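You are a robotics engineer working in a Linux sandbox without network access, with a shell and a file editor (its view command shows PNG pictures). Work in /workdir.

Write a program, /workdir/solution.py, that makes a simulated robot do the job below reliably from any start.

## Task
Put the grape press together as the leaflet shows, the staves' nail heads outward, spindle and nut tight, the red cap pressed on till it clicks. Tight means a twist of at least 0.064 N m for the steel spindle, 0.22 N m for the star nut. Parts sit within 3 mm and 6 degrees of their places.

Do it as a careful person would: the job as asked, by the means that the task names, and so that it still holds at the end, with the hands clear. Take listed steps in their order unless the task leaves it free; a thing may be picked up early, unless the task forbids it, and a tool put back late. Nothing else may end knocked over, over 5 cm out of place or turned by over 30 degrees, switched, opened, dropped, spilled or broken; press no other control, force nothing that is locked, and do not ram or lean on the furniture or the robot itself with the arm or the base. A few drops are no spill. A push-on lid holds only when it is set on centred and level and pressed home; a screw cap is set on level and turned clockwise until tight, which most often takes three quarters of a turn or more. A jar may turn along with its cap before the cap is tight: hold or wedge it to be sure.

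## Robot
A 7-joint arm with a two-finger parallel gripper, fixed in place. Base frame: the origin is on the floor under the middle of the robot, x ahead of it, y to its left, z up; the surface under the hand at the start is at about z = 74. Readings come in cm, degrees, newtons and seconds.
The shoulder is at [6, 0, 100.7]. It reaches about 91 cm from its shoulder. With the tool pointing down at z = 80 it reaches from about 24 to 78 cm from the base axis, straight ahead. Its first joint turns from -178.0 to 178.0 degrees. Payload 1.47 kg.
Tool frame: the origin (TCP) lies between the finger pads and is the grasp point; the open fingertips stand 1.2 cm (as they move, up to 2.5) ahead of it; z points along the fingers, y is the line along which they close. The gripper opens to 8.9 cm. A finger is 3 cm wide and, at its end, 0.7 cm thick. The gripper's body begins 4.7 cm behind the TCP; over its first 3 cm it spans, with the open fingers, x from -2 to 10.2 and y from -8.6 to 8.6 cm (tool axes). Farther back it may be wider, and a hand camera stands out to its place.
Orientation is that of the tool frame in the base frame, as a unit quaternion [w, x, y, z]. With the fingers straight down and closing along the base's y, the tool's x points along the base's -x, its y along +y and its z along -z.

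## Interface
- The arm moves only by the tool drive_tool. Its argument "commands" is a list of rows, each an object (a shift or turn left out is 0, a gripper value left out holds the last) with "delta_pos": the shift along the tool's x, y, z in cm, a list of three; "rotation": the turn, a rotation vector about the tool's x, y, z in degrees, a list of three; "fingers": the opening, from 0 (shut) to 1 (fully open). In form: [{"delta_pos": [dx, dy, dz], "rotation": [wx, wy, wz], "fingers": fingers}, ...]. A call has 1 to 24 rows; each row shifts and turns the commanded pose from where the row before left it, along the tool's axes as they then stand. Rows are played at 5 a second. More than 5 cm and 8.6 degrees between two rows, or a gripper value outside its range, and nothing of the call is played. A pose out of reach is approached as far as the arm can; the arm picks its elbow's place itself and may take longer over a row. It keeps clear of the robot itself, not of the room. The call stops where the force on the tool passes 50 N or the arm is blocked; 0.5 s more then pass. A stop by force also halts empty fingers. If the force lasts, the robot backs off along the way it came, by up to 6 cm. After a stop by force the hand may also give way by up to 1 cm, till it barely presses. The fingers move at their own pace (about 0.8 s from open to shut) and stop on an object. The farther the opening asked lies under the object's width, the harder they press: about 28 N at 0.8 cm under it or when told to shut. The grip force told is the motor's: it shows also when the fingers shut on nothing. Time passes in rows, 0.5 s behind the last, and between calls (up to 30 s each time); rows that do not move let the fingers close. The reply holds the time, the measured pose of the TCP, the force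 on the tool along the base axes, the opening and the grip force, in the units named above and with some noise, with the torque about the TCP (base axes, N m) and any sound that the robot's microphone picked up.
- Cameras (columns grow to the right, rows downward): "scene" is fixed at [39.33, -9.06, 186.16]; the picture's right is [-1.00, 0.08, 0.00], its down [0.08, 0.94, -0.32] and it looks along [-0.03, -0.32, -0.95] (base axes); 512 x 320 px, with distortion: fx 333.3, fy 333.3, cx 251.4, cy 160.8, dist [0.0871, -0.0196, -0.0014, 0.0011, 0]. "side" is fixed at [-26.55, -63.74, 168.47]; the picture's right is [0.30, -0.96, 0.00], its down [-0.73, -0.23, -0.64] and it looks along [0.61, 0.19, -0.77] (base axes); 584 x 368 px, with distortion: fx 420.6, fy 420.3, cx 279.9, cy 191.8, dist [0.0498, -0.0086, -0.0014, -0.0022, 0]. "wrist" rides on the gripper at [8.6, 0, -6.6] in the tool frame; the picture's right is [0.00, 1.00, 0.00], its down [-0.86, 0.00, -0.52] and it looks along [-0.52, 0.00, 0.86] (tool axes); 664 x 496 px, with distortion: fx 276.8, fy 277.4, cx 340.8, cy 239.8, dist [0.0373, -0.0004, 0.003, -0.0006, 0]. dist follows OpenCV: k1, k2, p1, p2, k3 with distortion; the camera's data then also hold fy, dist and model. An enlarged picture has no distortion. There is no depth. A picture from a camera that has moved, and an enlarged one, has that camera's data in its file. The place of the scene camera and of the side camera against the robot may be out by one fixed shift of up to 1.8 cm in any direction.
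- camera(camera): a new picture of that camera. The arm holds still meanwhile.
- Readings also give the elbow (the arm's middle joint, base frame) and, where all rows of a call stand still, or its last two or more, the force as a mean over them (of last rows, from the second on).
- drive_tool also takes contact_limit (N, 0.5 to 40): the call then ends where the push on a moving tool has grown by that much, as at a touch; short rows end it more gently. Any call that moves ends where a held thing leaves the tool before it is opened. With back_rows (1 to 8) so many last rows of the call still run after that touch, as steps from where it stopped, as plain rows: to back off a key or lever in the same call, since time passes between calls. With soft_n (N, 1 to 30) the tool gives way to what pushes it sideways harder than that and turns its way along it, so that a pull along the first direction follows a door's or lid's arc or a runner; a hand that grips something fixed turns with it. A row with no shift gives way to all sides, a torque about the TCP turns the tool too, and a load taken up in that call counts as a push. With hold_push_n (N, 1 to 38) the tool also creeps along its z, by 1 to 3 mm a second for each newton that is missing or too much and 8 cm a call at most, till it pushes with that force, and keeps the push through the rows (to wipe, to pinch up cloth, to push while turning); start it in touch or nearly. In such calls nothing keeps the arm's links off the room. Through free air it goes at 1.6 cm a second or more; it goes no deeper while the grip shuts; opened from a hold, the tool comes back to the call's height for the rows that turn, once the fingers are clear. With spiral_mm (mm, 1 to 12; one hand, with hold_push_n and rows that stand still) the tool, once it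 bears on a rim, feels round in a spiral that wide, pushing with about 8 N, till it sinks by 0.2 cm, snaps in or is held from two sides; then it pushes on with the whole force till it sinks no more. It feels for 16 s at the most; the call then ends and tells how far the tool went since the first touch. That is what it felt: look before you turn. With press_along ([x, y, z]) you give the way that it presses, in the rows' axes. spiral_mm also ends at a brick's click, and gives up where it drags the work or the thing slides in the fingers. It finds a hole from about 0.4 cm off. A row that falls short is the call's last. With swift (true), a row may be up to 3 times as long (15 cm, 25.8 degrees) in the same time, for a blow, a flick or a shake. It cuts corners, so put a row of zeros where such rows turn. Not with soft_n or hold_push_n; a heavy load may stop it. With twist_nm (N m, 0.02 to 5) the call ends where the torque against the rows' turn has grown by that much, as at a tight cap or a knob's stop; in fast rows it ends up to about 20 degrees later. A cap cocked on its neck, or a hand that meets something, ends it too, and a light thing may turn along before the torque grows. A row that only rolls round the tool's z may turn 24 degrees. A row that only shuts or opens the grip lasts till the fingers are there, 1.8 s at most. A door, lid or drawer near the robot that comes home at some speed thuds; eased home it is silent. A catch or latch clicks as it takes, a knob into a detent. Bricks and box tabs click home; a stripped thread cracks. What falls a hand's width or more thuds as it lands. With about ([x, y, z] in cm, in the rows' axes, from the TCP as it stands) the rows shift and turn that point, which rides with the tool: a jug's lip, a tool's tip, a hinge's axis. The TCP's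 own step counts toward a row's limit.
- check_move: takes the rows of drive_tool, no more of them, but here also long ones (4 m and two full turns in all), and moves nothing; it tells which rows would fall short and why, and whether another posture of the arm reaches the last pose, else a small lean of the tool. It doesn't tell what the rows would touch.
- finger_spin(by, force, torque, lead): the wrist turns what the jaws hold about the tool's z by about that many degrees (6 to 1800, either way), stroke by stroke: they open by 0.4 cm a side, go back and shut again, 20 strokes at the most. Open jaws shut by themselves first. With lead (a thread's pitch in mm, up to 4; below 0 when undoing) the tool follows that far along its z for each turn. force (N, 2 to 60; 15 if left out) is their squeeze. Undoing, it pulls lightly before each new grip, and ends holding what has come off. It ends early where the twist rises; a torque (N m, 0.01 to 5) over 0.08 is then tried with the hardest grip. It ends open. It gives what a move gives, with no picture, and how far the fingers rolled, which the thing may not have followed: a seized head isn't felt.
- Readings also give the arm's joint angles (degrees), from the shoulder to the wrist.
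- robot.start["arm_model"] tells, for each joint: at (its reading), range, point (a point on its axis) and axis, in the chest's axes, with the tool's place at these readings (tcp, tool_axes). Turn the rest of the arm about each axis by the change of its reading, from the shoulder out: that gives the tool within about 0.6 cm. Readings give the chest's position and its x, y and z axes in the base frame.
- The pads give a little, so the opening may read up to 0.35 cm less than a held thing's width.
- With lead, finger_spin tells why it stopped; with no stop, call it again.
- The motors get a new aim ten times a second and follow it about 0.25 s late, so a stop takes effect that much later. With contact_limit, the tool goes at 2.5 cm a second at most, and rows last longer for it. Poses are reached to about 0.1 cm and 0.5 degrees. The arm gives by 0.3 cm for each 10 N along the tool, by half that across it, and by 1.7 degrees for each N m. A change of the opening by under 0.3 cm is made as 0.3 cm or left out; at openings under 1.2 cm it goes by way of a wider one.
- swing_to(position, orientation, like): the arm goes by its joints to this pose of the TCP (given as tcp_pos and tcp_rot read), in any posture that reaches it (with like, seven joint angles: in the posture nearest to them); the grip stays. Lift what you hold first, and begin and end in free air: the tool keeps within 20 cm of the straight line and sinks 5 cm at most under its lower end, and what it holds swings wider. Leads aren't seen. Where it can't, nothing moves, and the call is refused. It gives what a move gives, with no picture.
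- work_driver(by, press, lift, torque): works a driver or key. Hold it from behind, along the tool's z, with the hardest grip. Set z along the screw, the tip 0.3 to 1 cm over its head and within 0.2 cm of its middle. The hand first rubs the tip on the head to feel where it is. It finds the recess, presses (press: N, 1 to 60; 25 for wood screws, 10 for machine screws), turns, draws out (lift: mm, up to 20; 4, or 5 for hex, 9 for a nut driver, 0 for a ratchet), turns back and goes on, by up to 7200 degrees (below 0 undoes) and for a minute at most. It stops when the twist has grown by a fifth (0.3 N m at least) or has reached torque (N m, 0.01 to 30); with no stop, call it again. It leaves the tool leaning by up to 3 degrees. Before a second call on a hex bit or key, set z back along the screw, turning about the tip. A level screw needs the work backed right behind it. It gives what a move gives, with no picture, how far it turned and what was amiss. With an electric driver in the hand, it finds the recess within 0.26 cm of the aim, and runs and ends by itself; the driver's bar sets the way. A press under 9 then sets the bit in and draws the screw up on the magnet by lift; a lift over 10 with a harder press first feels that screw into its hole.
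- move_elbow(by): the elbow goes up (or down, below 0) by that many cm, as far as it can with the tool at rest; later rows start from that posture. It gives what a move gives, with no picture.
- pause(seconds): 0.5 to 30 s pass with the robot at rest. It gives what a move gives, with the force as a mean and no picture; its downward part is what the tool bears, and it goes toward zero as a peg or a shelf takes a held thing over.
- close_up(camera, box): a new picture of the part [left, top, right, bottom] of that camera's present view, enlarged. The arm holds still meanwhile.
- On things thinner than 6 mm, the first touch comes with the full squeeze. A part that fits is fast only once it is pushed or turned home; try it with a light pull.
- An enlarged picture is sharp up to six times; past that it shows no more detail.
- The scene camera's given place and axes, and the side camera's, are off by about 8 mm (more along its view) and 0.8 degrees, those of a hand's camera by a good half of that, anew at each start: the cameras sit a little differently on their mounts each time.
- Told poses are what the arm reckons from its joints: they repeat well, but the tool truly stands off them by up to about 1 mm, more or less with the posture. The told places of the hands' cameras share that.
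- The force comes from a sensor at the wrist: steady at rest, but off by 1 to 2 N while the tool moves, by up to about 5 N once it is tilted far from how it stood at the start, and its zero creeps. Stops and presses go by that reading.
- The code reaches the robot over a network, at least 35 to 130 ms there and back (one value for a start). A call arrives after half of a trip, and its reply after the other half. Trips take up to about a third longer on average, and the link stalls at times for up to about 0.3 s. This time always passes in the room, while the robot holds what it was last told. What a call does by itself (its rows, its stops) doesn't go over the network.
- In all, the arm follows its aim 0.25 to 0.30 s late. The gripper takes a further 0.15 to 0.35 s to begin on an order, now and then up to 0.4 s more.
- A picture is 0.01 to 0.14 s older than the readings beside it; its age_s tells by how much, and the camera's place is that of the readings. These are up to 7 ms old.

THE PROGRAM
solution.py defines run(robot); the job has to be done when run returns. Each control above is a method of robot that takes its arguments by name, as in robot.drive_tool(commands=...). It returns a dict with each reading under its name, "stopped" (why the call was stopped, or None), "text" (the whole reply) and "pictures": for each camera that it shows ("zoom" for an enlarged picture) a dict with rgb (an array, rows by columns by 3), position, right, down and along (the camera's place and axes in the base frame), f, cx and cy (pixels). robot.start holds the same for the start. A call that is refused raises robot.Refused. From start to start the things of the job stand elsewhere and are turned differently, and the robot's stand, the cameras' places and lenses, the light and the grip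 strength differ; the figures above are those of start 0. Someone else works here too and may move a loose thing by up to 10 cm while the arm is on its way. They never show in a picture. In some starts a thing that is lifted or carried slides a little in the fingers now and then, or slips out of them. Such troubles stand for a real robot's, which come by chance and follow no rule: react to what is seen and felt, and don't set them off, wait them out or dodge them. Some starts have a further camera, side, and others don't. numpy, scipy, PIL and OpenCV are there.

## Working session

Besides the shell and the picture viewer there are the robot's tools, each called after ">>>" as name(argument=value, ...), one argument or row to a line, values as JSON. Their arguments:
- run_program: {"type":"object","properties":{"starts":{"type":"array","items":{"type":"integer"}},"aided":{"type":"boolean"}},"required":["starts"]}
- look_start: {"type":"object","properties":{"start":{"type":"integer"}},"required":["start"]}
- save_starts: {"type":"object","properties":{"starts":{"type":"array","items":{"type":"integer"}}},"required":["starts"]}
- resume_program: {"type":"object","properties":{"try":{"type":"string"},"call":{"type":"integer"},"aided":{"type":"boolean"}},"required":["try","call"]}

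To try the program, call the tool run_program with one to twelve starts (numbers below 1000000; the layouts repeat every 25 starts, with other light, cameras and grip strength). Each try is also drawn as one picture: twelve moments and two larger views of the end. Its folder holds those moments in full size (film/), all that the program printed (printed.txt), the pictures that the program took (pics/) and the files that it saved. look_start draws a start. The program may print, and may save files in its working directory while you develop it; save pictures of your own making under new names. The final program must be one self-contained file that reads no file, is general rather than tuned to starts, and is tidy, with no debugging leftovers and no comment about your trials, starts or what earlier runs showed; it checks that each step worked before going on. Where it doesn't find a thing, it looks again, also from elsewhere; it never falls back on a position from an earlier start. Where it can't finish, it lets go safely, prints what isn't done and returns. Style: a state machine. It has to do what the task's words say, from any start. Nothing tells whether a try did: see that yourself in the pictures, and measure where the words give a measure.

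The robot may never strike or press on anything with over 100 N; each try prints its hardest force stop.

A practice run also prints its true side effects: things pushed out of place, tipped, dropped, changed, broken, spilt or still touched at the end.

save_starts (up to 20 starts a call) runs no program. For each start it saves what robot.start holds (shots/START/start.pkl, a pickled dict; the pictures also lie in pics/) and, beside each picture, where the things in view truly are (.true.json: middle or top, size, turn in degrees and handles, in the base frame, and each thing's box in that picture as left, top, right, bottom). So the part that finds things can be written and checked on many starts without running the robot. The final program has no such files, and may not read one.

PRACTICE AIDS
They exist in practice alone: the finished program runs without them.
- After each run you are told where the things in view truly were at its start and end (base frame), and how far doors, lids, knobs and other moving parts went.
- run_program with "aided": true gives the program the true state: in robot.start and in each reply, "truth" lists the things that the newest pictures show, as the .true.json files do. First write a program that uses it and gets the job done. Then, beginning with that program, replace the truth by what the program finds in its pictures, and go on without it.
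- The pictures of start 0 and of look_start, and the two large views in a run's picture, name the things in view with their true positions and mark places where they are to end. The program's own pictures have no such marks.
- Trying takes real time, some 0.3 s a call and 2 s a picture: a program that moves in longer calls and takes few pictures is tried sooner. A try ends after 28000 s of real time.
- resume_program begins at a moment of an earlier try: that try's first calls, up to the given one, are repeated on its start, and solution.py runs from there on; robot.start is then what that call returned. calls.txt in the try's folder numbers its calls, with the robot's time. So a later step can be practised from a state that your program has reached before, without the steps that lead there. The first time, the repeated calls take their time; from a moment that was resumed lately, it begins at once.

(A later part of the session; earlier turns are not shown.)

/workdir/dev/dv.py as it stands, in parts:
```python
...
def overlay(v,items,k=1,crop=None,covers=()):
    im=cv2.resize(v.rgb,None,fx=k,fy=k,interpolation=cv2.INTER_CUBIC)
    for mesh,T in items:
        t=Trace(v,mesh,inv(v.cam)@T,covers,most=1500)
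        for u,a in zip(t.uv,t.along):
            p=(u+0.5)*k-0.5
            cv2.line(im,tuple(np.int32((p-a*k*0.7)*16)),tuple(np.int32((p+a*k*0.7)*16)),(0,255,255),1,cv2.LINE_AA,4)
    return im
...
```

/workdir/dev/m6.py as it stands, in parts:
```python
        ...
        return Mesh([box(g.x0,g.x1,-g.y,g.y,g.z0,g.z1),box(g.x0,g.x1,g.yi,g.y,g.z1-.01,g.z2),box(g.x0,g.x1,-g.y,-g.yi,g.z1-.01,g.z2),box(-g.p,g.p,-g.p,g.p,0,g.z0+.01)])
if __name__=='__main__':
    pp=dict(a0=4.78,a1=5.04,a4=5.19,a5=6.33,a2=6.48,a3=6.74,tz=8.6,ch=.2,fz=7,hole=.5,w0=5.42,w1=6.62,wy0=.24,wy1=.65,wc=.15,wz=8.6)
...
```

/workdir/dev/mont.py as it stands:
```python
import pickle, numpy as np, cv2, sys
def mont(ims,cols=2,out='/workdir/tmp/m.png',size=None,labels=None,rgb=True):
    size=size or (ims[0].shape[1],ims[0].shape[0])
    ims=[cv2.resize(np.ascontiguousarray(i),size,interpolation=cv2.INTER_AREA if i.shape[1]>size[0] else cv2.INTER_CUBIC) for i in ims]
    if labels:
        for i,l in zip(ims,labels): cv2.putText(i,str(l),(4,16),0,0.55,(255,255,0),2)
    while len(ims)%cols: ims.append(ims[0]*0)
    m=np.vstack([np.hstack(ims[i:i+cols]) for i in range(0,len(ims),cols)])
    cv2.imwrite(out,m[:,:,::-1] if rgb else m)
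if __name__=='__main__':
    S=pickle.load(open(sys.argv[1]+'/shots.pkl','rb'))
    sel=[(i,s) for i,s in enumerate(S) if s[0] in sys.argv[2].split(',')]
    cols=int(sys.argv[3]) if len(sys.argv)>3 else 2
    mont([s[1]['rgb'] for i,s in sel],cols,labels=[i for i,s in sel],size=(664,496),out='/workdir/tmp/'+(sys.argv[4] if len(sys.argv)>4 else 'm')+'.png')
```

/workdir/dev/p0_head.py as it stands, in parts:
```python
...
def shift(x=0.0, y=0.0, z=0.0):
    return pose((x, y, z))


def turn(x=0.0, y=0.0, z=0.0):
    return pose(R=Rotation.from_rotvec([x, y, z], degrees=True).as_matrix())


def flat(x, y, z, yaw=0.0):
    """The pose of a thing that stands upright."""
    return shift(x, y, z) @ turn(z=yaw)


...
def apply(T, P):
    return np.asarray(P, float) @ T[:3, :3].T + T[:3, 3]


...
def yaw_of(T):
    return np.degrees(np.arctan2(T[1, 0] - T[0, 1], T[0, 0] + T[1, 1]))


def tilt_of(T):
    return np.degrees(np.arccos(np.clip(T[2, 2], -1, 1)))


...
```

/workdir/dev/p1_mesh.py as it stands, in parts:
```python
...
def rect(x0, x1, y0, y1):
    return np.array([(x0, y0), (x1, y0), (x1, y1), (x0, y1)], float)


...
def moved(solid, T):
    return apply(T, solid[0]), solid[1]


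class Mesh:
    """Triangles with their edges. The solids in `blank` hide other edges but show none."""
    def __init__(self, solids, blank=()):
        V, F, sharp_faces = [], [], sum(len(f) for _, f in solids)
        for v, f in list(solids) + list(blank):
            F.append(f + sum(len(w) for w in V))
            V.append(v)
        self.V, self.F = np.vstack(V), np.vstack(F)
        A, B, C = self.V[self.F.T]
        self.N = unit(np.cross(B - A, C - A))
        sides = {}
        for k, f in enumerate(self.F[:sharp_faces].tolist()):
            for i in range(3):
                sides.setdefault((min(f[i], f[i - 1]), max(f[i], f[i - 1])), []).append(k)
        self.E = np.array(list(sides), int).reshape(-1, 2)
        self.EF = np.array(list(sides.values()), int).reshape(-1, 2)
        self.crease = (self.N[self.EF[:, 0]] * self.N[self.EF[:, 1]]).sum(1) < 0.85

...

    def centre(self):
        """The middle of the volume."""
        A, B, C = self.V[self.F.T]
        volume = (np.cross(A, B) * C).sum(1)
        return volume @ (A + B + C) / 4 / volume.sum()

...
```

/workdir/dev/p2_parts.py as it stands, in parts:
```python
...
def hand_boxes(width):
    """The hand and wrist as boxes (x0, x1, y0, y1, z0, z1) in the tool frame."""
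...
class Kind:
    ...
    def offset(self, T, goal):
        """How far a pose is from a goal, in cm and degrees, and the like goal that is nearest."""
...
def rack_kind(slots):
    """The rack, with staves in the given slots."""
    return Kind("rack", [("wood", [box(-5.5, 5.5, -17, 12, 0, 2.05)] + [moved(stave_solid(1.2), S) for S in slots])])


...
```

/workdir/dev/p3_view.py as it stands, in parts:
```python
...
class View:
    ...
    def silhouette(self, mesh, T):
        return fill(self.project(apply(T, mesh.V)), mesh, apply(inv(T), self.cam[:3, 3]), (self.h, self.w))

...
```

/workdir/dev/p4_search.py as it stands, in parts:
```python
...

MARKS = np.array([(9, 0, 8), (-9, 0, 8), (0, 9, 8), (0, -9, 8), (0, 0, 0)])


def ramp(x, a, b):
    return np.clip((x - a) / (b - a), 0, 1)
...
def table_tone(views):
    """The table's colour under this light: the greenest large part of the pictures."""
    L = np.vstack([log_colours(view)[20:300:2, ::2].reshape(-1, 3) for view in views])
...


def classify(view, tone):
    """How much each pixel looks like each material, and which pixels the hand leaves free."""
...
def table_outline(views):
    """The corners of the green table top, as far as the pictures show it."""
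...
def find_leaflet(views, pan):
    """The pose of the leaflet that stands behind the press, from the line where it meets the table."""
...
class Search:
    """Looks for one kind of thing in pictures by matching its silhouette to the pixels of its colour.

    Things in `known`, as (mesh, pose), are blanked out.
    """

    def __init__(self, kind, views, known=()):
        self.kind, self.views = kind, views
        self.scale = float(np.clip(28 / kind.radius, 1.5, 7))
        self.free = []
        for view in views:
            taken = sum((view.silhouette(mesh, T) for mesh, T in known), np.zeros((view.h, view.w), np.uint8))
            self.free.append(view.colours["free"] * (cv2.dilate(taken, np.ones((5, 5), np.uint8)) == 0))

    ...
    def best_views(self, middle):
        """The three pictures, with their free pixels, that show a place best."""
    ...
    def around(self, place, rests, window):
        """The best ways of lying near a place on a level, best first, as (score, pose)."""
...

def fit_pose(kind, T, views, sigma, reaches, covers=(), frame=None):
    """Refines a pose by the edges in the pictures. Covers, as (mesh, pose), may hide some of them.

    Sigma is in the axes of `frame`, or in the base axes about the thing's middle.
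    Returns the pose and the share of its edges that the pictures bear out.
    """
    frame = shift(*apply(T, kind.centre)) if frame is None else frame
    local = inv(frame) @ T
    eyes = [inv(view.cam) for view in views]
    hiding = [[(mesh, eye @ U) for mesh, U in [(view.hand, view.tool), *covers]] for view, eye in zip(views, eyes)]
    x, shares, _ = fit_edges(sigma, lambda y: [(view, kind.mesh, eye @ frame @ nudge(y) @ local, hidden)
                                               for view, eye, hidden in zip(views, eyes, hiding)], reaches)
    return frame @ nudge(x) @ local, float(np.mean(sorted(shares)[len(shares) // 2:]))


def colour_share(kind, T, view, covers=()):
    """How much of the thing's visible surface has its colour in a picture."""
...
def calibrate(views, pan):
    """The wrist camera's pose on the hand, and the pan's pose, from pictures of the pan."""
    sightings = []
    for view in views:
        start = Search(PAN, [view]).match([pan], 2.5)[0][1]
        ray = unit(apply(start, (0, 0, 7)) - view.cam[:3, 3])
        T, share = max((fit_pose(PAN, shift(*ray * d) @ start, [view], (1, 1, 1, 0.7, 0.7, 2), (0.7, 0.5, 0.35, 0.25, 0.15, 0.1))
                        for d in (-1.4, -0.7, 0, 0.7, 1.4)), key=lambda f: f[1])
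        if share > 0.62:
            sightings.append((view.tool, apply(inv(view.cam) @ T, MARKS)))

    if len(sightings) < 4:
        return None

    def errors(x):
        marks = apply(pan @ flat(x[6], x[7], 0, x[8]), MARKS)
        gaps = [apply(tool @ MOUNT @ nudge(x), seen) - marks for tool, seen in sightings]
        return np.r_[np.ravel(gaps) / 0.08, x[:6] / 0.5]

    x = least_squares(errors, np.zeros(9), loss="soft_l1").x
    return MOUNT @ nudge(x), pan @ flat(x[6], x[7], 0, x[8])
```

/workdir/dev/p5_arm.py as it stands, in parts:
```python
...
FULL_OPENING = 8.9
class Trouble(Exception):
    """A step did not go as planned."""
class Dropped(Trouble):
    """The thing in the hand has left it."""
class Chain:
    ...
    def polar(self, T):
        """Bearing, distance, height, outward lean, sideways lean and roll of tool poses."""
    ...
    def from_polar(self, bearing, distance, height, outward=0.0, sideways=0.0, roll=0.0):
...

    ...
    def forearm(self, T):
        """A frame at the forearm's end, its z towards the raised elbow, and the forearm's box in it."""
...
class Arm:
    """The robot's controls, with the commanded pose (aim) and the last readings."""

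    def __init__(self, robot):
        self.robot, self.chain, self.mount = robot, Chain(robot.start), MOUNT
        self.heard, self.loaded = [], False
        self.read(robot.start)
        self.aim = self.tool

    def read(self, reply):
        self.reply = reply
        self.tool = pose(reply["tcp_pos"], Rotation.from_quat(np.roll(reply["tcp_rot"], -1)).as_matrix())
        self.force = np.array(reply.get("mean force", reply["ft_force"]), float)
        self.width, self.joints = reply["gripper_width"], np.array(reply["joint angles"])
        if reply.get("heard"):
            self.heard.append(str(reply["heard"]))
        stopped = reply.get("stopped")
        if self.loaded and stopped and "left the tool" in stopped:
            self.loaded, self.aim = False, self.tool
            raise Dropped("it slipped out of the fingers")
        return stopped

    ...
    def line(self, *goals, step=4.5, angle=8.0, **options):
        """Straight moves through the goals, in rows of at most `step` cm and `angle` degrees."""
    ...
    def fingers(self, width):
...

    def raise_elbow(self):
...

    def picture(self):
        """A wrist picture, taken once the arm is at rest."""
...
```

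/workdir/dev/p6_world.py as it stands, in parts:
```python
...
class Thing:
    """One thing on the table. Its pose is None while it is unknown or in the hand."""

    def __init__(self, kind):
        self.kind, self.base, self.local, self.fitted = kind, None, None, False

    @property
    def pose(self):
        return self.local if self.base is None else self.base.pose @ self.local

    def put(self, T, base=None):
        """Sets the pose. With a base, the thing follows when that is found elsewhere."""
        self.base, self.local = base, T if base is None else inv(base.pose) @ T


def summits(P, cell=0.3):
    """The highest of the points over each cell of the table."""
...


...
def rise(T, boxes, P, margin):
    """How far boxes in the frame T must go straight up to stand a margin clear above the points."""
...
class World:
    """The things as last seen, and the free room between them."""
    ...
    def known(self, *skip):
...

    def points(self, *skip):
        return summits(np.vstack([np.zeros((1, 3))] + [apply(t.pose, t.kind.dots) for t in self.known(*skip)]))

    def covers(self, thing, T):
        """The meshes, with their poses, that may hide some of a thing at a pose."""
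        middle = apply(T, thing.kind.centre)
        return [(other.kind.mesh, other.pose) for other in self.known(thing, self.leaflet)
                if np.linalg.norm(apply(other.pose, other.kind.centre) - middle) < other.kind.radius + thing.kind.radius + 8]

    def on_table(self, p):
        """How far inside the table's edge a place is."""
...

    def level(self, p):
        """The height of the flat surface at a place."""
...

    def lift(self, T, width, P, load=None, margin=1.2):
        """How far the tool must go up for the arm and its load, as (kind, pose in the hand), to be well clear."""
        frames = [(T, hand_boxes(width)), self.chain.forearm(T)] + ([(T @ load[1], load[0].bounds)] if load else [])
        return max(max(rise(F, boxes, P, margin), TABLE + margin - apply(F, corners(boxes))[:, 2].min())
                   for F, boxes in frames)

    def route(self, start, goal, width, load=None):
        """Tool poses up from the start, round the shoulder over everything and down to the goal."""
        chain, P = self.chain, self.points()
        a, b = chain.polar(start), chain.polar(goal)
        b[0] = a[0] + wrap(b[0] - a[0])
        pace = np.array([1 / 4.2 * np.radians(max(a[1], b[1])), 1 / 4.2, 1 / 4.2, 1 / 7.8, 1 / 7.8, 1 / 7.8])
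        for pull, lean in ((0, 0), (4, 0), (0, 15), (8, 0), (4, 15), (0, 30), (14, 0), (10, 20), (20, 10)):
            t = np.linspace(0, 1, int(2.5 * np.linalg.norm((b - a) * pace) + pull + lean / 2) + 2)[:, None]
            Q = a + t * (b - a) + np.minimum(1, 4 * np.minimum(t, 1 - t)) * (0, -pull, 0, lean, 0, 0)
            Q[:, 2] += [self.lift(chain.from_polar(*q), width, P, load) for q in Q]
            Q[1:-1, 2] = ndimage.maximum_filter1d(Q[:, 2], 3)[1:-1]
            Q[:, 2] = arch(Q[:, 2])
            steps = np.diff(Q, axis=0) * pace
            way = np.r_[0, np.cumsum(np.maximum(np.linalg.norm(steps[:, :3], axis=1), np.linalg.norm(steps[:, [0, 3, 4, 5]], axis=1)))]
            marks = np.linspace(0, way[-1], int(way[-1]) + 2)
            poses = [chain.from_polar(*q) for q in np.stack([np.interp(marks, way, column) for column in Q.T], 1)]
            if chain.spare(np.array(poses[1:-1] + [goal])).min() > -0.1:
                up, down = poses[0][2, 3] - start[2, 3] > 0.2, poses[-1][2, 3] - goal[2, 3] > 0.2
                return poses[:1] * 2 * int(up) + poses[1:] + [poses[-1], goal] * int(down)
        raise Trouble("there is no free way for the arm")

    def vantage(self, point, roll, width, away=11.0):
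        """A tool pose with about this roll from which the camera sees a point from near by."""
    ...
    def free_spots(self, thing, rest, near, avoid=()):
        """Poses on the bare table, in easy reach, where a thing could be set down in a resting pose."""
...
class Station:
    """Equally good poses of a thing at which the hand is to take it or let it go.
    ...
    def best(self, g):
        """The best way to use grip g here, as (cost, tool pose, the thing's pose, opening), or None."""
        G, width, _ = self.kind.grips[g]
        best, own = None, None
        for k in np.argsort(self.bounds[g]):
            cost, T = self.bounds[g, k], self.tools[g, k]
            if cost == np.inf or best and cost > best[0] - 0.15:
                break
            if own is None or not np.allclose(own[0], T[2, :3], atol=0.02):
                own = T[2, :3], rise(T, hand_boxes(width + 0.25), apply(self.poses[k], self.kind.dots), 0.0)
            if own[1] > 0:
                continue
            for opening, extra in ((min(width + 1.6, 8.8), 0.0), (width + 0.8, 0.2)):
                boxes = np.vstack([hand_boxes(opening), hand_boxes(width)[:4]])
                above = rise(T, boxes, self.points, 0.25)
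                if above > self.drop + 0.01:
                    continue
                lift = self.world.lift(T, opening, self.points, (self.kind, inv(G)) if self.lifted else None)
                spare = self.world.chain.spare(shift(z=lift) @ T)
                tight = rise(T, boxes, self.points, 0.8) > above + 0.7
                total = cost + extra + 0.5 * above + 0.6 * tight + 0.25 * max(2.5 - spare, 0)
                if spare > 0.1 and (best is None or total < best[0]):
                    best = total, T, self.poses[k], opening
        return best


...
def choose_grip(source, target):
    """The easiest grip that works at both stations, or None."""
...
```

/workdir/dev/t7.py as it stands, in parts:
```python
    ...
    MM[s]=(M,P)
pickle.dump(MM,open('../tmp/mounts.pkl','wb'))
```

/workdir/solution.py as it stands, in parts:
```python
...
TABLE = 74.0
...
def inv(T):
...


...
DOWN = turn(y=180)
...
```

```bash
cd /workdir/dev; python - <<'E'
import re
def sub(f,a,b,n=1):
    s=open(f).read(); assert a in s,(f,a); open(f,'w').write(s.replace(a,b) if n==0 else s.replace(a,b,n))
sub('p1_mesh.py','''        V, F, sharp_faces = [], [], sum(len(f) for _, f in solids)
''','''        self.solids, self.blank = solids, blank
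        V, F, sharp_faces = [], [], sum(len(f) for _, f in solids)
''')
sub('p1_mesh.py','''    def centre(self):''','''    def joined(self, others):
        """One mesh of this and others, given as (mesh, pose)."""
        return Mesh(self.solids + [moved(solid, T) for mesh, T in others for solid in mesh.solids], self.blank)

    def centre(self):''')
sub('p4_search.py','''    Things in `known`, as (mesh, pose), are blanked out.''','''    Things in `known`, as (kind, pose), are blanked out; of the pan and the rack, only what has the same colour.''')
sub('p4_search.py','''            taken = sum((view.silhouette(mesh, T) for mesh, T in known), np.zeros((view.h, view.w), np.uint8))
''','''            taken = np.zeros((view.h, view.w), np.uint8)
            for other, T in known:
                for colour, mesh in other.skins:
                    taken[view.silhouette(mesh, T) > 0] = colour == kind.colour or other not in (PAN, RACK)
''')
sub('p4_search.py','''def fit_pose(kind, T, views, sigma, reaches, covers=(), frame=None):''','''def fit_pose(mesh, T, views, sigma, reaches, covers=(), frame=None):''')
sub('p4_search.py','''shift(*apply(T, kind.centre)) if frame is None''','''shift(*apply(T, mesh.centre())) if frame is None''')
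sub('p4_search.py','''    hiding = [[(mesh, eye @ U) for mesh, U in''','''    hiding = [[(other, eye @ U) for other, U in''')
sub('p4_search.py','''[(view, kind.mesh, eye @ frame''','''[(view, mesh, eye @ frame''')
sub('p4_search.py','''        T, share = max((fit_pose(PAN, shift(*ray * d) @ start, [view], (1, 1, 1, 0.7, 0.7, 2), (0.7, 0.5, 0.35, 0.25, 0.15, 0.1))
                        for d in (-1.4, -0.7, 0, 0.7, 1.4)), key=lambda f: f[1])
''','''        T, share = max((fit_pose(PAN.mesh, shift(*ray * d) @ start, [view], (1, 1, 1, 0.7, 0.7, 2), WIDE)
                        for d in (-1.4, -0.7, 0, 0.7, 1.4)), key=lambda f: f[1])
''')
sub('p4_search.py','''(0, 0, 0)])
''','''(0, 0, 0)])
WIDE = (0.7, 0.5, 0.35, 0.25, 0.15, 0.1)
FINE = (0.25, 0.15, 0.1, 0.07)
''')
sub('p5_arm.py','''        self.heard, self.loaded = [], False
''','''        self.heard, self.load = [], None
''')
sub('p5_arm.py','''        if self.loaded and stopped and "left the tool" in stopped:
            self.loaded, self.aim = False, self.tool
''','''        if self.load and stopped and "left the tool" in stopped:
            self.load, self.aim = None, self.tool
''')
sub('p5_arm.py','''    """The robot's controls, with the commanded pose (aim) and the last readings."""''','''    """The robot's controls, with the commanded pose (aim), the last readings and the load, as (kind, pose in the hand)."""''')
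sub('p6_world.py','''        self.kind, self.base, self.local, self.fitted = kind, None, None, False
''','''        self.kind, self.base, self.local = kind, None, None
''')
sub('p6_world.py','''    def put(self, T, base=None):
        """Sets the pose. With a base, the thing follows when that is found elsewhere."""
''','''    @property
    def middle(self):
        return apply(self.pose, self.kind.centre)

    def put(self, T, base=None):
        """Sets the pose. With a base, the thing follows when that is found elsewhere."""
''')
sub('p6_world.py','''    def points(self, *skip):''','''    def riders(self, base):
        return [thing for thing in self.parts if thing.base is base]

    def points(self, *skip):''')
sub('p6_world.py','''    def covers(self, thing, T):
        """The meshes, with their poses, that may hide some of a thing at a pose."""
        middle = apply(T, thing.kind.centre)
        return [(other.kind.mesh, other.pose) for other in self.known(thing, self.leaflet)
                if np.linalg.norm(apply(other.pose, other.kind.centre) - middle) < other.kind.radius + thing.kind.radius + 8]
''','''    def covers(self, kind, T, *skip):
        """The meshes, with their poses, that may hide some of a thing at a pose."""
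        return [(other.kind.mesh, other.pose) for other in self.known(self.leaflet, *skip)
                if np.linalg.norm(other.middle - apply(T, kind.centre)) < other.kind.radius + kind.radius + 8]
''')
sub('p6_world.py','''    def lift(self, T, width, P, load=None, margin=1.2):
        """How far the tool must go up for the arm and its load, as (kind, pose in the hand), to be well clear."""
''','''    def lift(self, T, width, P, load=None, floor=TABLE, margin=1.2):
        """How far the tool must go up for the arm and its load to be well clear of the points and the floor."""
''')
sub('p6_world.py','''TABLE + margin - apply(F''','''floor + margin - apply(F''')
sub('p6_world.py','''        for pull, lean in ((0, 0), (4, 0), (0, 15), (8, 0), (4, 15), (0, 30), (14, 0), (10, 20), (20, 10)):
''','''        floor = TABLE + (8.5 if np.linalg.norm(start[:2, 3] - goal[:2, 3]) > 12 else 0)
        for pull, lean in ((0, 0), (4, 0), (0, 15), (8, 0), (4, 15), (0, 30), (14, 0), (10, 20), (20, 10)):
''')
sub('p6_world.py','''            Q[:, 2] += [self.lift(chain.from_polar(*q), width, P, load) for q in Q]
''','''            Q[:, 2] += [self.lift(chain.from_polar(*q), width, P, load, floor if 0.2 < u < 0.8 else TABLE)
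                        for q, u in zip(Q, t[:, 0])]
''')
sub('p6_world.py','''            if own[1] > 0:
''','''            if own[1] > 0 or rise(*self.world.chain.forearm(T), self.points, 0.5) > 0:
''')
E
cat > p7_eyes.py <<'E'


# ---------------------------------------------------------------- keeping the world in step with the pictures

ROUND_FAR = ((0, 55), (-28, 55), (28, 55))
ROUND_NEAR = ((22, 40), (-22, 40))
ROUND_WIDE = ((-55, 50), (55, 50))


class Eyes:
    """Moves the wrist camera about, and finds and follows things in its pictures."""

    def __init__(self, arm, world):
        self.arm, self.world, self.tone = arm, world, None

    def travel(self, goal):
        """Goes to a tool pose over everything that is in the way."""
        arm = self.arm
        stopped = arm.line(*self.world.route(arm.aim, goal, arm.width, arm.load))
        if stopped:
            raise Trouble(f"the arm did not get through ({stopped})")
        arm.raise_elbow()

    def look(self):
        return classify(self.arm.picture(), self.tone)

    def overview(self, bearing, stops):
        """Pictures of the table from high up, at bearings and distances round the shoulder."""
        views = []
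        for aside, distance in stops:
            self.travel(self.arm.chain.from_polar(bearing + aside, distance, TABLE + 38, 31))
            views.append(self.arm.picture())
        if self.tone is None:
            self.tone = table_tone(views)
        return [classify(view, self.tone) for view in views]

    def inspect(self, point, rolls=(-75, 75), away=13.0):
        """Pictures of a place from several sides."""
        views = []
        for roll in sorted(rolls, key=lambda r: abs(r - self.arm.joints[6])):
            self.travel(self.world.vantage(point, roll, self.arm.width, away))
            views.append(self.look())
        return views

    def covers(self, kind, T, *skip):
        load = self.arm.load
        return self.world.covers(kind, T, *skip) + ([(load[0].mesh, self.arm.tool @ load[1])] if load else [])

    def shape(self, thing):
        """The kind to search for, and the things that it takes in."""
        if thing is self.world.rack:
            staves = self.world.riders(thing)
            return rack_kind([stave.local for stave in staves] if thing.local is not None else SLOTS), staves
        return thing.kind, []

    def search(self, thing, views, ways=1, near=None):
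        """The pose that the pictures bear out best, among the first ways in which the thing can lie, or None."""
        world, (kind, _) = self.world, self.shape(thing)
        others = world.known(thing, *world.riders(thing))
        search = Search(kind, views, [(other.kind, other.pose) for other in others])
        seeds = [p for p in search.seeds(TABLE + min(apply(kind.rests[0], kind.centre)[2], 4))
                 if world.on_table(p) > 0.5 and (near is None or np.linalg.norm((p - near)[:2]) < 14)][:6]
        found = [f for p in seeds for f in search.around(
            (p[0], p[1], world.level(p) if thing in world.parts else TABLE), kind.rests[:ways], 0.7 * kind.radius + 1)]
        best = 0.75, None
        for score, T in sorted(found, key=lambda f: -f[0])[:2 + ways]:
            shown = [view for view, _ in search.best_views(apply(T, kind.centre))]
            covers = self.covers(kind, T, thing, *world.riders(thing))
            T, share = fit_pose(kind.mesh, T, shown, (1, 1, 0.05, 0.1, 0.1, 5), WIDE, covers)
            if score > 0.2 and score + share > best[0]:
                best = score + share, T
        return best[1]

    def refit(self, thing, views, sigma, reaches, T=None, frame=None):
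        """A thing's pose after fitting it to the pictures, and whether they really show it there."""
        T, kind = thing.pose if T is None else T, thing.kind
        covers = self.covers(kind, T, thing)
        T, share = fit_pose(kind.mesh, T, views, sigma, reaches, covers, frame)
        colour = max(colour_share(kind, T, view, covers) for view in views)
        return T, share if colour > 0.25 or share > 0.7 else 0.0

    def follow(self, base, views, sigma=(0.5, 0.5, 0.03, 0.05, 0.05, 2)):
        """Refits the pan, the rack or the stand with what stands firmly in it. False if it is not there."""
        riders = [thing for thing in self.world.riders(base) if base is not self.world.pan or thing.kind is SPINDLE]
        mesh = base.kind.mesh.joined([(thing.kind.mesh, thing.local) for thing in riders])
        covers = self.covers(base.kind, base.pose, base, *riders)
        for reaches in (FINE, WIDE + FINE[-1:]):
            T, share = fit_pose(mesh, base.pose, views, sigma, reaches, covers, base.pose)
            if share > (0.62 if reaches is FINE else 0.45):
                base.put(flat(*T[:2, 3], TABLE, yaw_of(T)))
                return True
        return False

    def held(self, view):
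        """Where the load is in the hand, allowing for a slide or a swing between the pads; None if it is not seen."""
        kind, local = self.arm.load
        pads = view.tool @ shift(z=tip(self.arm.width) - 0.6)
        sigma = (0.25, 0.03, 0.1, 0.7, 3, 0.7)
        T, share = fit_pose(kind.mesh, view.tool @ local, [view], sigma, FINE, frame=pads)
        if share < 0.55:
            down = -pads[2, :3]
            for slide, swing in ((0, 0), (0.4, 0), (0.8, 0), (0, 10), (0, -10), (0, 22), (0, -22)):
                frame = pads @ shift(*slide * down * (1, 0, 1)) @ turn(y=swing)
                U, other = fit_pose(kind.mesh, frame @ inv(pads) @ view.tool @ local, [view],
                                    (0.4, 0.03, 0.3, 1, 6, 1), WIDE + FINE[-1:], frame=frame)
                if other > share + 0.05:
                    T, share = U, other
        return inv(view.tool) @ T if share > 0.25 else None
E
cat > p8_job.py <<'E'


# ---------------------------------------------------------------- the job

TOUCH = 4.0
GIVE = 0.015
EASY_REACH = 61.0


class Seat:
    """Where a kind of thing can go: poses in the frame of a base, or on the table.

    Lowered there, the thing can first touch `mouth` above, and is in once it is less than `play` above.
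    The hand may let go up to `drop` above. A fastened thing ends `travel` lower.
    """

    def __init__(self, kind, base, places, mouth, play=0.3, drop=0.0, travel=0.0, inward=0.0, roll=0.0):
        self.kind, self.base, self.places, self.mouth, self.play = kind, base, places, mouth, play
        self.drop, self.travel, self.inward, self.roll = drop, travel, inward, roll

    @property
    def frame(self):
        return np.eye(4) if self.base is None else self.base.pose

    def station(self, world, thing):
        poses = [self.frame @ place @ S for place in self.places for S in self.kind.same]
        return Station(world, thing, poses, self.drop, self.roll)


def leaflet_steps(world):
    """The seats on the press in the leaflet's order; of the staves and the boards, the farther ones first."""
    pan = world.pan

    def far_first(places):
        return sorted(places, key=lambda T: -world.chain.distance(pan.pose @ T @ shift(y=2)))

    return [Seat(SPINDLE, pan, [shift(z=6.95)], 0.1, travel=0.9, roll=-90),
            Seat(GRID, pan, [shift(z=7.0)], 14.25, drop=3.0),
            *(Seat(STAVE, pan, [T], 1.6, drop=0.8)
              for T in far_first([turn(z=18 + 36 * k) @ flat(5.78, 0, 7.0, 90) for k in range(10)])),
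            Seat(HOOP, pan, [shift(z=14.2)], 1.6),
            *(Seat(BOARD, pan, [T], 7.2, inward=0.3) for T in far_first([flat(0, 0, 8.6, 0), flat(0, 0, 8.6, 180)])),
            Seat(PLATE, pan, [shift(z=16.6)], 4.65),
            Seat(NUT, pan, [shift(z=18.63)], 2.62, travel=1.03, roll=-90),
            Seat(CAP, pan, [shift(z=20.37)], 0.88, travel=0.12),
            Seat(CUP, pan, [shift(15.97, 0, 1.0)], 0.68, play=0.35),
            Seat(SPOUT, pan, [shift(10.5, 0, 6.05)], 1.75)]


class Job:
    """The state machine. Each state is a method that returns the next state, or None at the end."""

    def __init__(self, robot):
        self.arm = Arm(robot)
        self.world = World(self.arm.chain)
        self.eyes = Eyes(self.arm, self.world)
        scene = robot.start["pictures"]["scene"]
        eye, along = np.array(scene["position"]), np.array(scene["along"])
        self.bearing = self.arm.chain.polar(shift(*eye + along * (TABLE - eye[2]) / along[2]) @ DOWN)[0]
        self.views, self.steps, self.done, self.restart = [], None, [], self.survey
        self.thing = self.seat = self.plan = self.place = self.hint = None
        self.setbacks = self.tries = self.moves = 0

    def run(self):
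        state = self.survey
        while state:
            try:
                state = state()
            except (Trouble, self.arm.robot.Refused) as trouble:
                state = self.troubled(state, trouble)

    # ---- getting to know the table

    def survey(self):
        """Finds the press and the leaflet."""
        arm, world = self.arm, self.world
        arm.line(shift(z=max(TABLE + 38 - arm.aim[2, 3], 0)) @ arm.aim)
        self.views = self.eyes.overview(self.bearing, ROUND_FAR + (ROUND_WIDE if self.setbacks else ()))
        world.outline = table_outline(self.views)
        pan = None if world.outline is None else self.eyes.search(world.pan, self.views)
        if pan is None:
            raise Trouble("the press is not to be seen")
        world.pan.put(flat(*pan[:2, 3], TABLE, yaw_of(pan)))
        world.leaflet.put(find_leaflet(self.views, world.pan.pose))
        return self.calibrate

    def calibrate(self):
        """Measures how the camera sits on the hand, by looking at the pan from all sides."""
        arm, world = self.arm, self.world
        bearing, distance = arm.chain.polar(world.pan.pose @ DOWN)[:2]
        for back, height, lean, roll in ((3, 26.5, 0, 100), (5, 20, 12, 0), (3, 26.5, 0, -100)):
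            self.eyes.travel(arm.chain.from_polar(bearing, min(distance, 60) - back, TABLE + height, lean, 0, roll))
            self.views.append(self.eyes.look())
        measured = calibrate(self.views, world.pan.pose)
        if measured is None:
            raise Trouble("the pictures of the pan do not agree")
        arm.mount = measured[0]
        world.pan.put(measured[1])
        for view in self.views:
            view.cam = view.tool @ arm.mount
            classify(view, self.eyes.tone)
        return self.identify

    def identify(self):
        """Finds the rack, the stand and the loose parts, the large ones first."""
        world, eyes = self.world, self.eyes
        self.views += eyes.overview(self.bearing, ROUND_NEAR)
        world.outline = table_outline(self.views)
        world.leaflet.put(find_leaflet(self.views, world.pan.pose))
        for thing in [world.rack, *world.parts[1:4], world.stand, *world.parts[4:10]]:
            thing.put(eyes.search(thing, self.views, None if thing.kind is SPOUT else 1))
            if thing is world.rack and thing.local is not None:
                for stave, slot in zip(world.parts[10:], SLOTS):
                    stave.put(thing.pose @ slot, thing)
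            if thing is world.stand and thing.local is not None:
                world.parts[0].put(thing.pose @ shift(z=0.8), thing)
        if world.rack.local is None or world.stand.local is None:
            raise Trouble("the rack or the spindle's stand is not to be seen")
        self.steps, self.restart, self.setbacks = leaflet_steps(world), self.choose, 0
        return self.choose

    # ---- what to do next

    def choose(self):
        """Picks the next thing to move and its seat."""
        world = self.world
        if len(self.done) == len(self.steps):
            return self.review
        self.moves += 1
        if self.moves > 9:
            return self.give_up
        if world.chain.distance(world.pan.pose) > EASY_REACH + 2.5 and not self.done:
            return self.make_room
        self.seat = self.steps[len(self.done)]
        spare = [thing for thing in world.parts if thing.kind is self.seat.kind and thing not in self.done]
        astray = [thing for thing in spare if thing.local is None or thing.base is world.pan]
        self.thing = astray[0] if astray else min(spare, key=lambda thing: world.chain.distance(thing.pose))
        return self.find if self.thing.local is None else self.prepare

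    def make_room(self):
        """The press stands too far off: plans to slide it nearer, and first puts aside what is in its way."""
        world, pan = self.world, self.world.pan.pose
        toward = flat(0, 0, 0, yaw_of(inv(pan)) + world.chain.polar(pan @ DOWN)[0] + 180)
        board, options = rect(-9.93, 19.74, -9.76, 9.76), []
        for aside in range(-40, 41, 10):
            ends = [shift(*apply(toward @ turn(z=aside), (length, 0, 0))) for length in np.arange(1, 16, 0.25)]
            end = next((T for T in ends if world.chain.distance(pan @ T) < EASY_REACH), ends[-1])
            hulls = [cv2.convexHull(np.float32(np.vstack([board, board + T[:2, 3]]))) for T in (np.eye(4), end)]

            def blocks(thing):
                P = apply(inv(pan) @ thing.pose, summits(thing.kind.dots, 0.8))[:, :2]
                now, then = (np.array([-cv2.pointPolygonTest(hull, p, True) for p in P.tolist()]) for hull in hulls)
                return (then < np.minimum(now - 0.1, 0.6 if thing is world.rack else 1.5)).any()

            blocking = [thing for thing in world.known(world.pan) if thing.base is None and blocks(thing)]
            if all(thing in world.parts for thing in blocking):
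                options.append((4 * len(blocking) + np.linalg.norm(end[:2, 3]) + 50 * (end is ends[-1]), end, blocking))
        if not options:
            raise Trouble("the press is out of reach and hemmed in")
        _, end, blocking = min(options, key=lambda option: option[0])
        if not blocking:
            self.thing, self.seat = world.pan, Seat(PAN, None, [pan @ end], 0)
            return self.prepare
        self.thing = blocking[0]
        swept = [apply(pan @ shift(*end[:3, 3] * u), PAN.dots) for u in (0.5, 1.0, 1.3)]
        spots = world.free_spots(self.thing, self.thing.kind.rests[0], self.thing.middle, swept)
        self.seat = Seat(self.thing.kind, None, [T for spot in spots for T in spot], 0.2)
        return self.prepare

    def find(self):
        """Looks for a thing that is not where it was: near that place first, then over the whole table."""
        world, eyes, thing = self.world, self.eyes, self.thing
        self.arm.fingers(FULL_OPENING)
        for near, stops in ((self.hint, None), (None, ROUND_FAR + ROUND_NEAR), (None, ROUND_WIDE)):
            if stops or near is not None:
                views = eyes.overview(self.bearing, stops) if stops else eyes.inspect(near, away=22)
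                T = eyes.search(thing, views, None if thing in world.parts else 1, near)
                if T is not None:
                    thing.put(T)
                    self.hint = None
                    return self.choose
        raise Trouble(f"the {thing.kind.name} is not to be seen")

    def prepare(self):
        """Chooses a grip; if none works both at the thing and at its seat, a place to set it down between."""
        world, thing, seat = self.world, self.thing, self.seat
        if not seat.places:
            raise Trouble("there is no free place on the table")
        if thing is world.pan:
            self.plan = choose_grip(*(Station(world, thing, [T], lifted=False) for T in (thing.pose, seat.places[0])))
        else:
            source = Station(world, thing, [thing.pose @ S for S in thing.kind.same])
            self.plan = choose_grip(source, seat.station(world, thing)) or self.detour(source)
        if self.plan is None:
            raise Trouble(f"there is no way to grip the {thing.kind.name}")
        self.place, self.tries = inv(self.seat.frame) @ self.plan.target, 0
        return self.approach

    def detour(self, source):
        """A plan that brings the thing to a slot of the rack or a place on the table where it is better to take."""
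        world, thing, kind = self.world, self.thing, self.thing.kind
        stops = []
        if kind is STAVE:
            taken = [stave.local[:3, 3] for stave in world.riders(world.rack)]
            free = [S for S in SLOTS if all(np.linalg.norm(S[:3, 3] - p) > 2 for p in taken)]
            stops += [Seat(kind, world.rack, [S], 1.25)
                      for S in sorted(free, key=lambda S: world.chain.distance(world.rack.pose @ S))[:3]]
        if kind is SPINDLE:
            stops.append(Seat(kind, world.stand, [shift(z=0.8)], 3.75))
        for rest in kind.rests[kind in (STAVE, SPINDLE):]:
            stops += [Seat(kind, None, spot, 0.2) for spot in world.free_spots(thing, rest, thing.middle)[:2]]
        final, halfway = self.seat.station(world, thing), None
        for stop in stops:
            plan = choose_grip(source, stop.station(world, thing))
            if plan and choose_grip(Station(world, thing, [plan.target @ S for S in kind.same]), final):
                self.seat = stop
                return plan
            if plan and not halfway and tilt_of(plan.target) < tilt_of(thing.pose) - 30:
                halfway = stop, plan
        if halfway:
            self.seat, plan = halfway
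            return plan
        return None

    # ---- taking a thing

    def approach(self):
        """Hovers over the thing and makes sure of its pose."""
        arm, world, eyes, thing, plan = self.arm, self.world, self.eyes, self.thing, self.plan
        arm.fingers(plan.opening)
        hover = shift(z=1.5) @ plan.take @ shift(z=-5)
        eyes.travel(shift(z=world.lift(hover, plan.opening, world.points())) @ hover)
        views, before = [eyes.look()], thing.pose
        base = thing if thing is world.pan else thing.base
        if base and not eyes.follow(base, views):
            self.thing, self.hint = base, base.middle
            return self.find
        if thing is not world.pan:
            sigma = (0.15, 0.15, 0.03, 1.5, 1.5, 1.5) if base else (0.5, 0.5, 0.03, 0.2, 0.2, 4)
            T, share = eyes.refit(thing, views, sigma, FINE if base else WIDE + FINE[-1:])
            if share < 0.35:
                self.hint = thing.middle
                thing.put(None)
                return self.find
            thing.put(T, base)
        gap, angle, _ = thing.kind.offset(thing.pose, before)
        if gap > 0.6 or angle > 8:
            return self.choose
        plan.source = thing.kind.offset(plan.source, thing.pose)[2]
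        plan.take = plan.source @ plan.grip
        return self.grasp

    def grasp(self):
        """Goes down gently, shuts the fingers and checks that they hold the right width."""
        arm, world, thing, plan = self.arm, self.world, self.thing, self.plan
        above = shift(z=max(world.lift(plan.take, plan.opening, world.points()), 2.0)) @ plan.take
        stopped = arm.line(above, step=2.0) or arm.line(plan.take, step=0.7, contact_limit=TOUCH)
        if stopped and arm.tool[2, 3] > plan.take[2, 3] + 0.25:
            raise Trouble(f"the fingers met something on their way to the {thing.kind.name}")
        arm.fingers(plan.width - (0.35 if thing.kind is CUP else 1.0))
        if abs(arm.width + 0.1 - plan.width) > 0.45:
            arm.fingers(plan.opening)
            raise Trouble(f"the fingers missed the {thing.kind.name}")
        if thing is world.pan:
            return self.slide
        slip = (inv(arm.tool) @ plan.take)[:3, 3] * (1, 0, 1)
        arm.load = thing.kind, shift(*slip) @ inv(plan.grip)
        thing.put(None)
        if arm.line(shift(z=2) @ arm.aim, step=0.7, contact_limit=15):
            raise Trouble(f"the {thing.kind.name} is caught")
        return self.carry

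    def slide(self):
        """Draws the press nearer by its rim."""
        arm, pan, plan = self.arm, self.world.pan, self.plan
        start = arm.tool
        arm.line(shift(*plan.leave[:2, 3] - plan.take[:2, 3]) @ arm.aim, step=0.5, contact_limit=38)
        arm.line(arm.tool)
        arm.fingers(plan.release)
        pan.put(shift(*arm.tool[:2, 3] - start[:2, 3]) @ pan.pose)
        arm.line(shift(z=4) @ arm.aim)
        arm.fingers(FULL_OPENING)
        if not self.eyes.follow(pan, self.eyes.inspect(pan.middle, (0,), 20), (1, 1, 0.03, 0.05, 0.05, 5)):
            self.hint = pan.middle
            return self.find
        self.moves = 0
        return self.choose

    # ---- putting it in its seat

    def seated_tool(self):
        """The tool's pose when the load is in its seat."""
        return self.seat.frame @ self.place @ inv(self.arm.load[1])

    def carry(self):
        """Brings the load over its seat, and measures both it and the seat in one picture."""
        arm, world, eyes, seat = self.arm, self.world, self.eyes, self.seat
        leave = self.seated_tool()
        eyes.travel(shift(z=max(world.lift(leave, arm.width, world.points(), arm.load), seat.mouth + 2)) @ leave)
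        view = eyes.look()
        local = eyes.held(view)
        if local is not None:
            arm.load = seat.kind, local
        elif arm.width < self.plan.width - 0.6:
            arm.load = None
            raise Dropped("it is no longer between the fingers")
        if seat.base and not eyes.follow(seat.base, [view]):
            raise Trouble(f"the {seat.base.kind.name} is not where it was")
        return self.lower

    def lower(self):
        """Lowers the load, slowly where it enters and where it comes to rest."""
        arm, seat = self.arm, self.seat
        leave = self.seated_tool()
        short = min(rise(leave, hand_boxes(self.plan.release), self.world.points(), 0.25), seat.drop)
        end = short if short > 0.05 else -0.25
        inward = -seat.inward * (seat.frame @ self.place)[:3, 1]

        def at(height):
            return shift(*inward * np.clip(height - 2, 0, 1)) @ shift(z=height) @ leave

        height = arm.aim[2, 3] - leave[2, 3]
        arm.line(at(height), step=1.0)
        heights = []
        while height > end:
            careful = -0.7 < height - seat.mouth < 0.9 or height < end + 0.8
            height = max(height - (0.17 if careful else 0.5), end)
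            heights.append(height)
        stopped = arm.follow([at(h) for h in heights], contact_limit=TOUCH)
        if stopped and arm.tool[2, 3] - leave[2, 3] > short + seat.play:
            return self.feel
        return self.start_thread if seat.kind is SPINDLE and seat.travel else self.release

    def feel(self):
        """The load bears on something: looks again at first, and later feels for the hole."""
        arm, seat = self.arm, self.seat
        self.tries += 1
        if self.tries > 4:
            raise Trouble(f"the {seat.kind.name} does not go in")
        if self.tries % 2 == 0:
            leave = self.seated_tool()
            arm.rest(3, hold_push_n=8, spiral_mm=4, press_along=(-arm.aim[2, :3]).tolist())
            if arm.tool[2, 3] - leave[2, 3] < seat.mouth - 0.3:
                arm.load = seat.kind, inv(shift(*arm.tool[:2, 3] - leave[:2, 3]) @ leave) @ leave @ arm.load[1]
                return self.lower
        arm.line(shift(z=1) @ arm.aim, step=0.5)
        return self.carry

    def release(self):
        arm, seat = self.arm, self.seat
        arm.load = None
        self.thing.put(seat.frame @ self.place, seat.base)
        arm.fingers(self.plan.release)
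        if seat.travel:
            return {SPINDLE: self.screw_spindle, NUT: self.screw_nut, CAP: self.press_cap}[seat.kind]
        return self.check

    def check(self):
        """Backs off and sees whether the thing sits in its seat."""
        arm, world, eyes, thing, seat = self.arm, self.world, self.eyes, self.thing, self.seat
        goal = shift(z=-seat.travel) @ seat.frame @ self.place
        thing.put(goal, seat.base)
        arm.line(shift(z=max(world.lift(arm.aim, arm.width, world.points()), 5)) @ arm.aim, step=1.5)
        if seat.base is not world.pan:
            return self.choose
        if not self.sits(thing, [eyes.look()]) and not self.sits(thing, eyes.inspect(thing.middle)):
            raise Trouble(f"the {thing.kind.name} does not sit in its place")
        self.done.append(thing)
        self.setbacks = self.moves = 0
        return self.choose

    def sits(self, thing, views):
        """Whether the pictures show a part of the press in its place."""
        if not self.eyes.follow(self.world.pan, views):
            return False
        T, share = self.eyes.refit(thing, views, (0.08, 0.08, 0.4, 2, 2, 2), (0.5, 0.35) + FINE, frame=thing.pose)
        gap, angle, _ = thing.kind.offset(T, thing.pose)
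        return share > 0.35 and gap < 0.28 and angle < 5

    # ---- fastening

    def start_thread(self):
        """Turns the spindle into the first of its thread, and tries it with a light pull."""
        arm = self.arm
        axis = shift(*apply(arm.aim @ arm.load[1], (0, 0, 0)))
        start = shift(z=-0.1) @ arm.aim
        sweep = 200 if tilt_of(arm.aim) > 172 and arm.joints[6] < -55 else 90
        arm.follow([axis @ turn(z=-a) @ inv(axis) @ start for a in np.arange(0, sweep + 1, 7.5)], twist_nm=0.3)
        bearing = arm.aim
        arm.line(shift(z=0.55) @ bearing, step=0.14)
        arm.rest(3)
        pull = arm.force[2]
        if pull > -3:
            return self.feel
        arm.line(shift(z=0.15) @ bearing)
        return self.release

    def stroke(self, width, sink, twist):
        """Rolls back with open fingers, grips and turns three quarters. True if the twist ended it."""
        arm = self.arm
        arm.fingers(width + 1.1)
        arm.roll(-90 * np.floor((arm.chain.polar(arm.aim)[5] + 150) / 90))
        arm.raise_elbow()
        arm.fingers(width - 1.0)
        arm.rest(2)
        arm.line(shift(*GIVE * arm.force[:2]) @ arm.aim)
        by = 90 * np.floor((152 - arm.chain.polar(arm.aim)[5]) / 90)
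        return arm.roll(by, sink=sink * by / 360, twist_nm=twist) is not None

    def upright_over(self, local, width):
        """Brings the open hand, pointing straight down, to a pose in the frame of the thing."""
        arm = self.arm
        goal = self.thing.pose @ local @ DOWN @ shift(z=-tip(width))
        rolls = [goal @ turn(z=a) for a in range(0, 360, 90)]
        goal = min(rolls, key=lambda T: abs(arm.chain.polar(T)[5] - arm.chain.polar(arm.aim)[5]))
        if tilt_of(arm.aim) < 178:
            self.eyes.travel(shift(z=5) @ goal)
            if arm.line(goal, step=0.7, contact_limit=TOUCH):
                raise Trouble(f"the fingers met the {self.thing.kind.name}")

    def screw_spindle(self):
        arm = self.arm
        self.upright_over(shift(z=10.7), 1.2)
        for _ in range(9):
            if self.stroke(1.2, 0.15, 0.07):
                break
        arm.fingers(2.4)
        arm.roll(-arm.chain.polar(arm.aim)[5])
        for _ in range(2):
            stopped = arm.read(arm.robot.finger_spin(by=720, force=20, torque=0.1, lead=1.5))
            arm.aim = arm.tool
            if stopped and "torque asked" in stopped:
                return self.check
        raise Trouble("the spindle does not come tight")

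    def screw_nut(self):
        arm = self.arm
        self.upright_over(shift(z=0.55), 5.4)
        lowest = arm.aim[2, 3] - self.seat.travel - 0.1
        for _ in range(14):
            if self.stroke(5.4, 0.175 if arm.aim[2, 3] > lowest else 0, 0.13):
                arm.fingers(6.5)
                arm.roll(-90 * np.round(arm.chain.polar(arm.aim)[5] / 90))
                arm.fingers(4.4)
                if arm.roll(45, angle=2, twist_nm=0.33) and abs(arm.reply["moment"][2]) > 0.28:
                    arm.fingers(6.5)
                    return self.check
        raise Trouble("the star nut does not come tight")

    def press_cap(self):
        """Presses the cap with the shut fingertips, a little harder each time, until it clicks."""
        arm = self.arm
        self.eyes.travel(shift(z=3) @ arm.aim)
        arm.fingers(0)
        top = shift(*apply(self.thing.pose, (0, 0, 1.8))) @ turn(z=yaw_of(arm.aim @ DOWN)) @ DOWN @ shift(z=-tip(0))
        arm.line(shift(z=0.8) @ top, step=1.0)
        arm.line(shift(z=-0.2) @ top, step=0.17, contact_limit=TOUCH)
        arm.heard.clear()
        for _ in range(14):
            if arm.heard or arm.force[2] > 44:
                break
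            arm.line(shift(*GIVE * arm.force[:2], -0.13) @ arm.aim)
        clicked = bool(arm.heard)
        arm.line(shift(z=2) @ arm.aim, step=0.5)
        arm.fingers(4)
        if not clicked:
            raise Trouble("the cap did not click")
        return self.check

    # ---- trouble, and the end

    def troubled(self, state, trouble):
        print(f"Trouble in '{state.__name__}': {trouble}")
        self.setbacks += 1
        if state in (self.give_up, self.park):
            return self.report
        return self.give_up if self.setbacks > 3 else self.recover

    def recover(self):
        """Gets clear, and has the thing in hand put back or the thing at stake looked for afresh."""
        arm = self.arm
        arm.line(shift(z=3) @ arm.tool, step=1.0)
        if arm.load:
            return self.carry
        if self.thing is not None and self.thing.local is None:
            self.hint = arm.tool[:3, 3] * (1, 1, 0) + (0, 0, TABLE)
        return self.restart

    def review(self):
        return self.park

    def give_up(self):
        return self.park

    def park(self):
        arm = self.arm
        if not arm.load:
            self.eyes.travel(arm.chain.from_polar(self.bearing, 45, TABLE + 36))
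        return self.report

    def report(self):
        missing = [seat.kind.name for seat in self.steps[len(self.done):]] if self.steps else ["all of it"]
        print("Not done: " + ", ".join(missing) if missing else "The press is put together.")


def run(robot):
    Job(robot).run()
E
python - <<'E'
s=open('/workdir/dev/p7_eyes.py').read()
s=s.replace('''        """The kind to search for, and the things that it takes in."""
        if thing is self.world.rack:
            staves = self.world.riders(thing)
            return rack_kind([stave.local for stave in staves] if thing.local is not None else SLOTS), staves
        return thing.kind, []
''','''        """The kind to search for: the rack is known by the staves that stand in it."""
        if thing is self.world.rack:
            return rack_kind(SLOTS if thing.local is None else [stave.local for stave in self.world.riders(thing)])
        return thing.kind
''').replace("world, (kind, _) = self.world, self.shape(thing)","world, kind = self.world, self.shape(thing)").replace("[:2 + ways]","[:2 + len(kind.rests[:ways])]")
open('/workdir/dev/p7_eyes.py','w').write(s)
E
cat > t10.py <<'E'
from dv import *
import time
class FakeRobot:
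    Refused=ValueError
    def __init__(s,n): s.start=pickle.load(open(f'/workdir/shots/{n}/start.pkl','rb'))
MM=pickle.load(open('../tmp/mounts.pkl','rb'))
def setup(n):
    job=Job(FakeRobot(n)); M,P=MM[n]; V=load(f'020_start{n}',M); job.eyes.tone=table_tone(V[:3]); [classify(v,job.eyes.tone) for v in V]
    job.views=V; job.world.pan.put(P); job.eyes.overview=lambda *a: []
    job.identify(); return job
if __name__=='__main__':
  ims=[]
  for n in map(int,sys.argv[1:]):
    t=time.time(); job=setup(n); w=job.world
    print(n,round(time.time()-t),[t.kind.name for t in w.parts if t.local is None],round(tilt_of(w.parts[9].pose)) if w.parts[9].local is not None else None)
    pickle.dump(([(t.local,None if t.base is None else 'rack' if t.base is w.rack else 'stand') for t in (w.pan,w.leaflet,w.rack,w.stand,*w.parts)],w.outline),open(f'../tmp/world{n}.pkl','wb'))
    ims.append(overlay(job.views[0],[(t.kind.mesh,t.pose) for t in w.known()])[:400])
  mont(ims,3,size=(640,386))
E
python t10.py 0 1 2 3 4 5 6 7 8 9 10 11
```

```text
0 24 [] 180
1 23 [] 23
2 23 [] 23
3 22 [] 23
4 22 [] 23
5 22 [] 23
6 22 [] 90
7 22 [] 67
8 23 [] 23
9 22 [] 23
10 22 [] 23
11 22 [] 23
```

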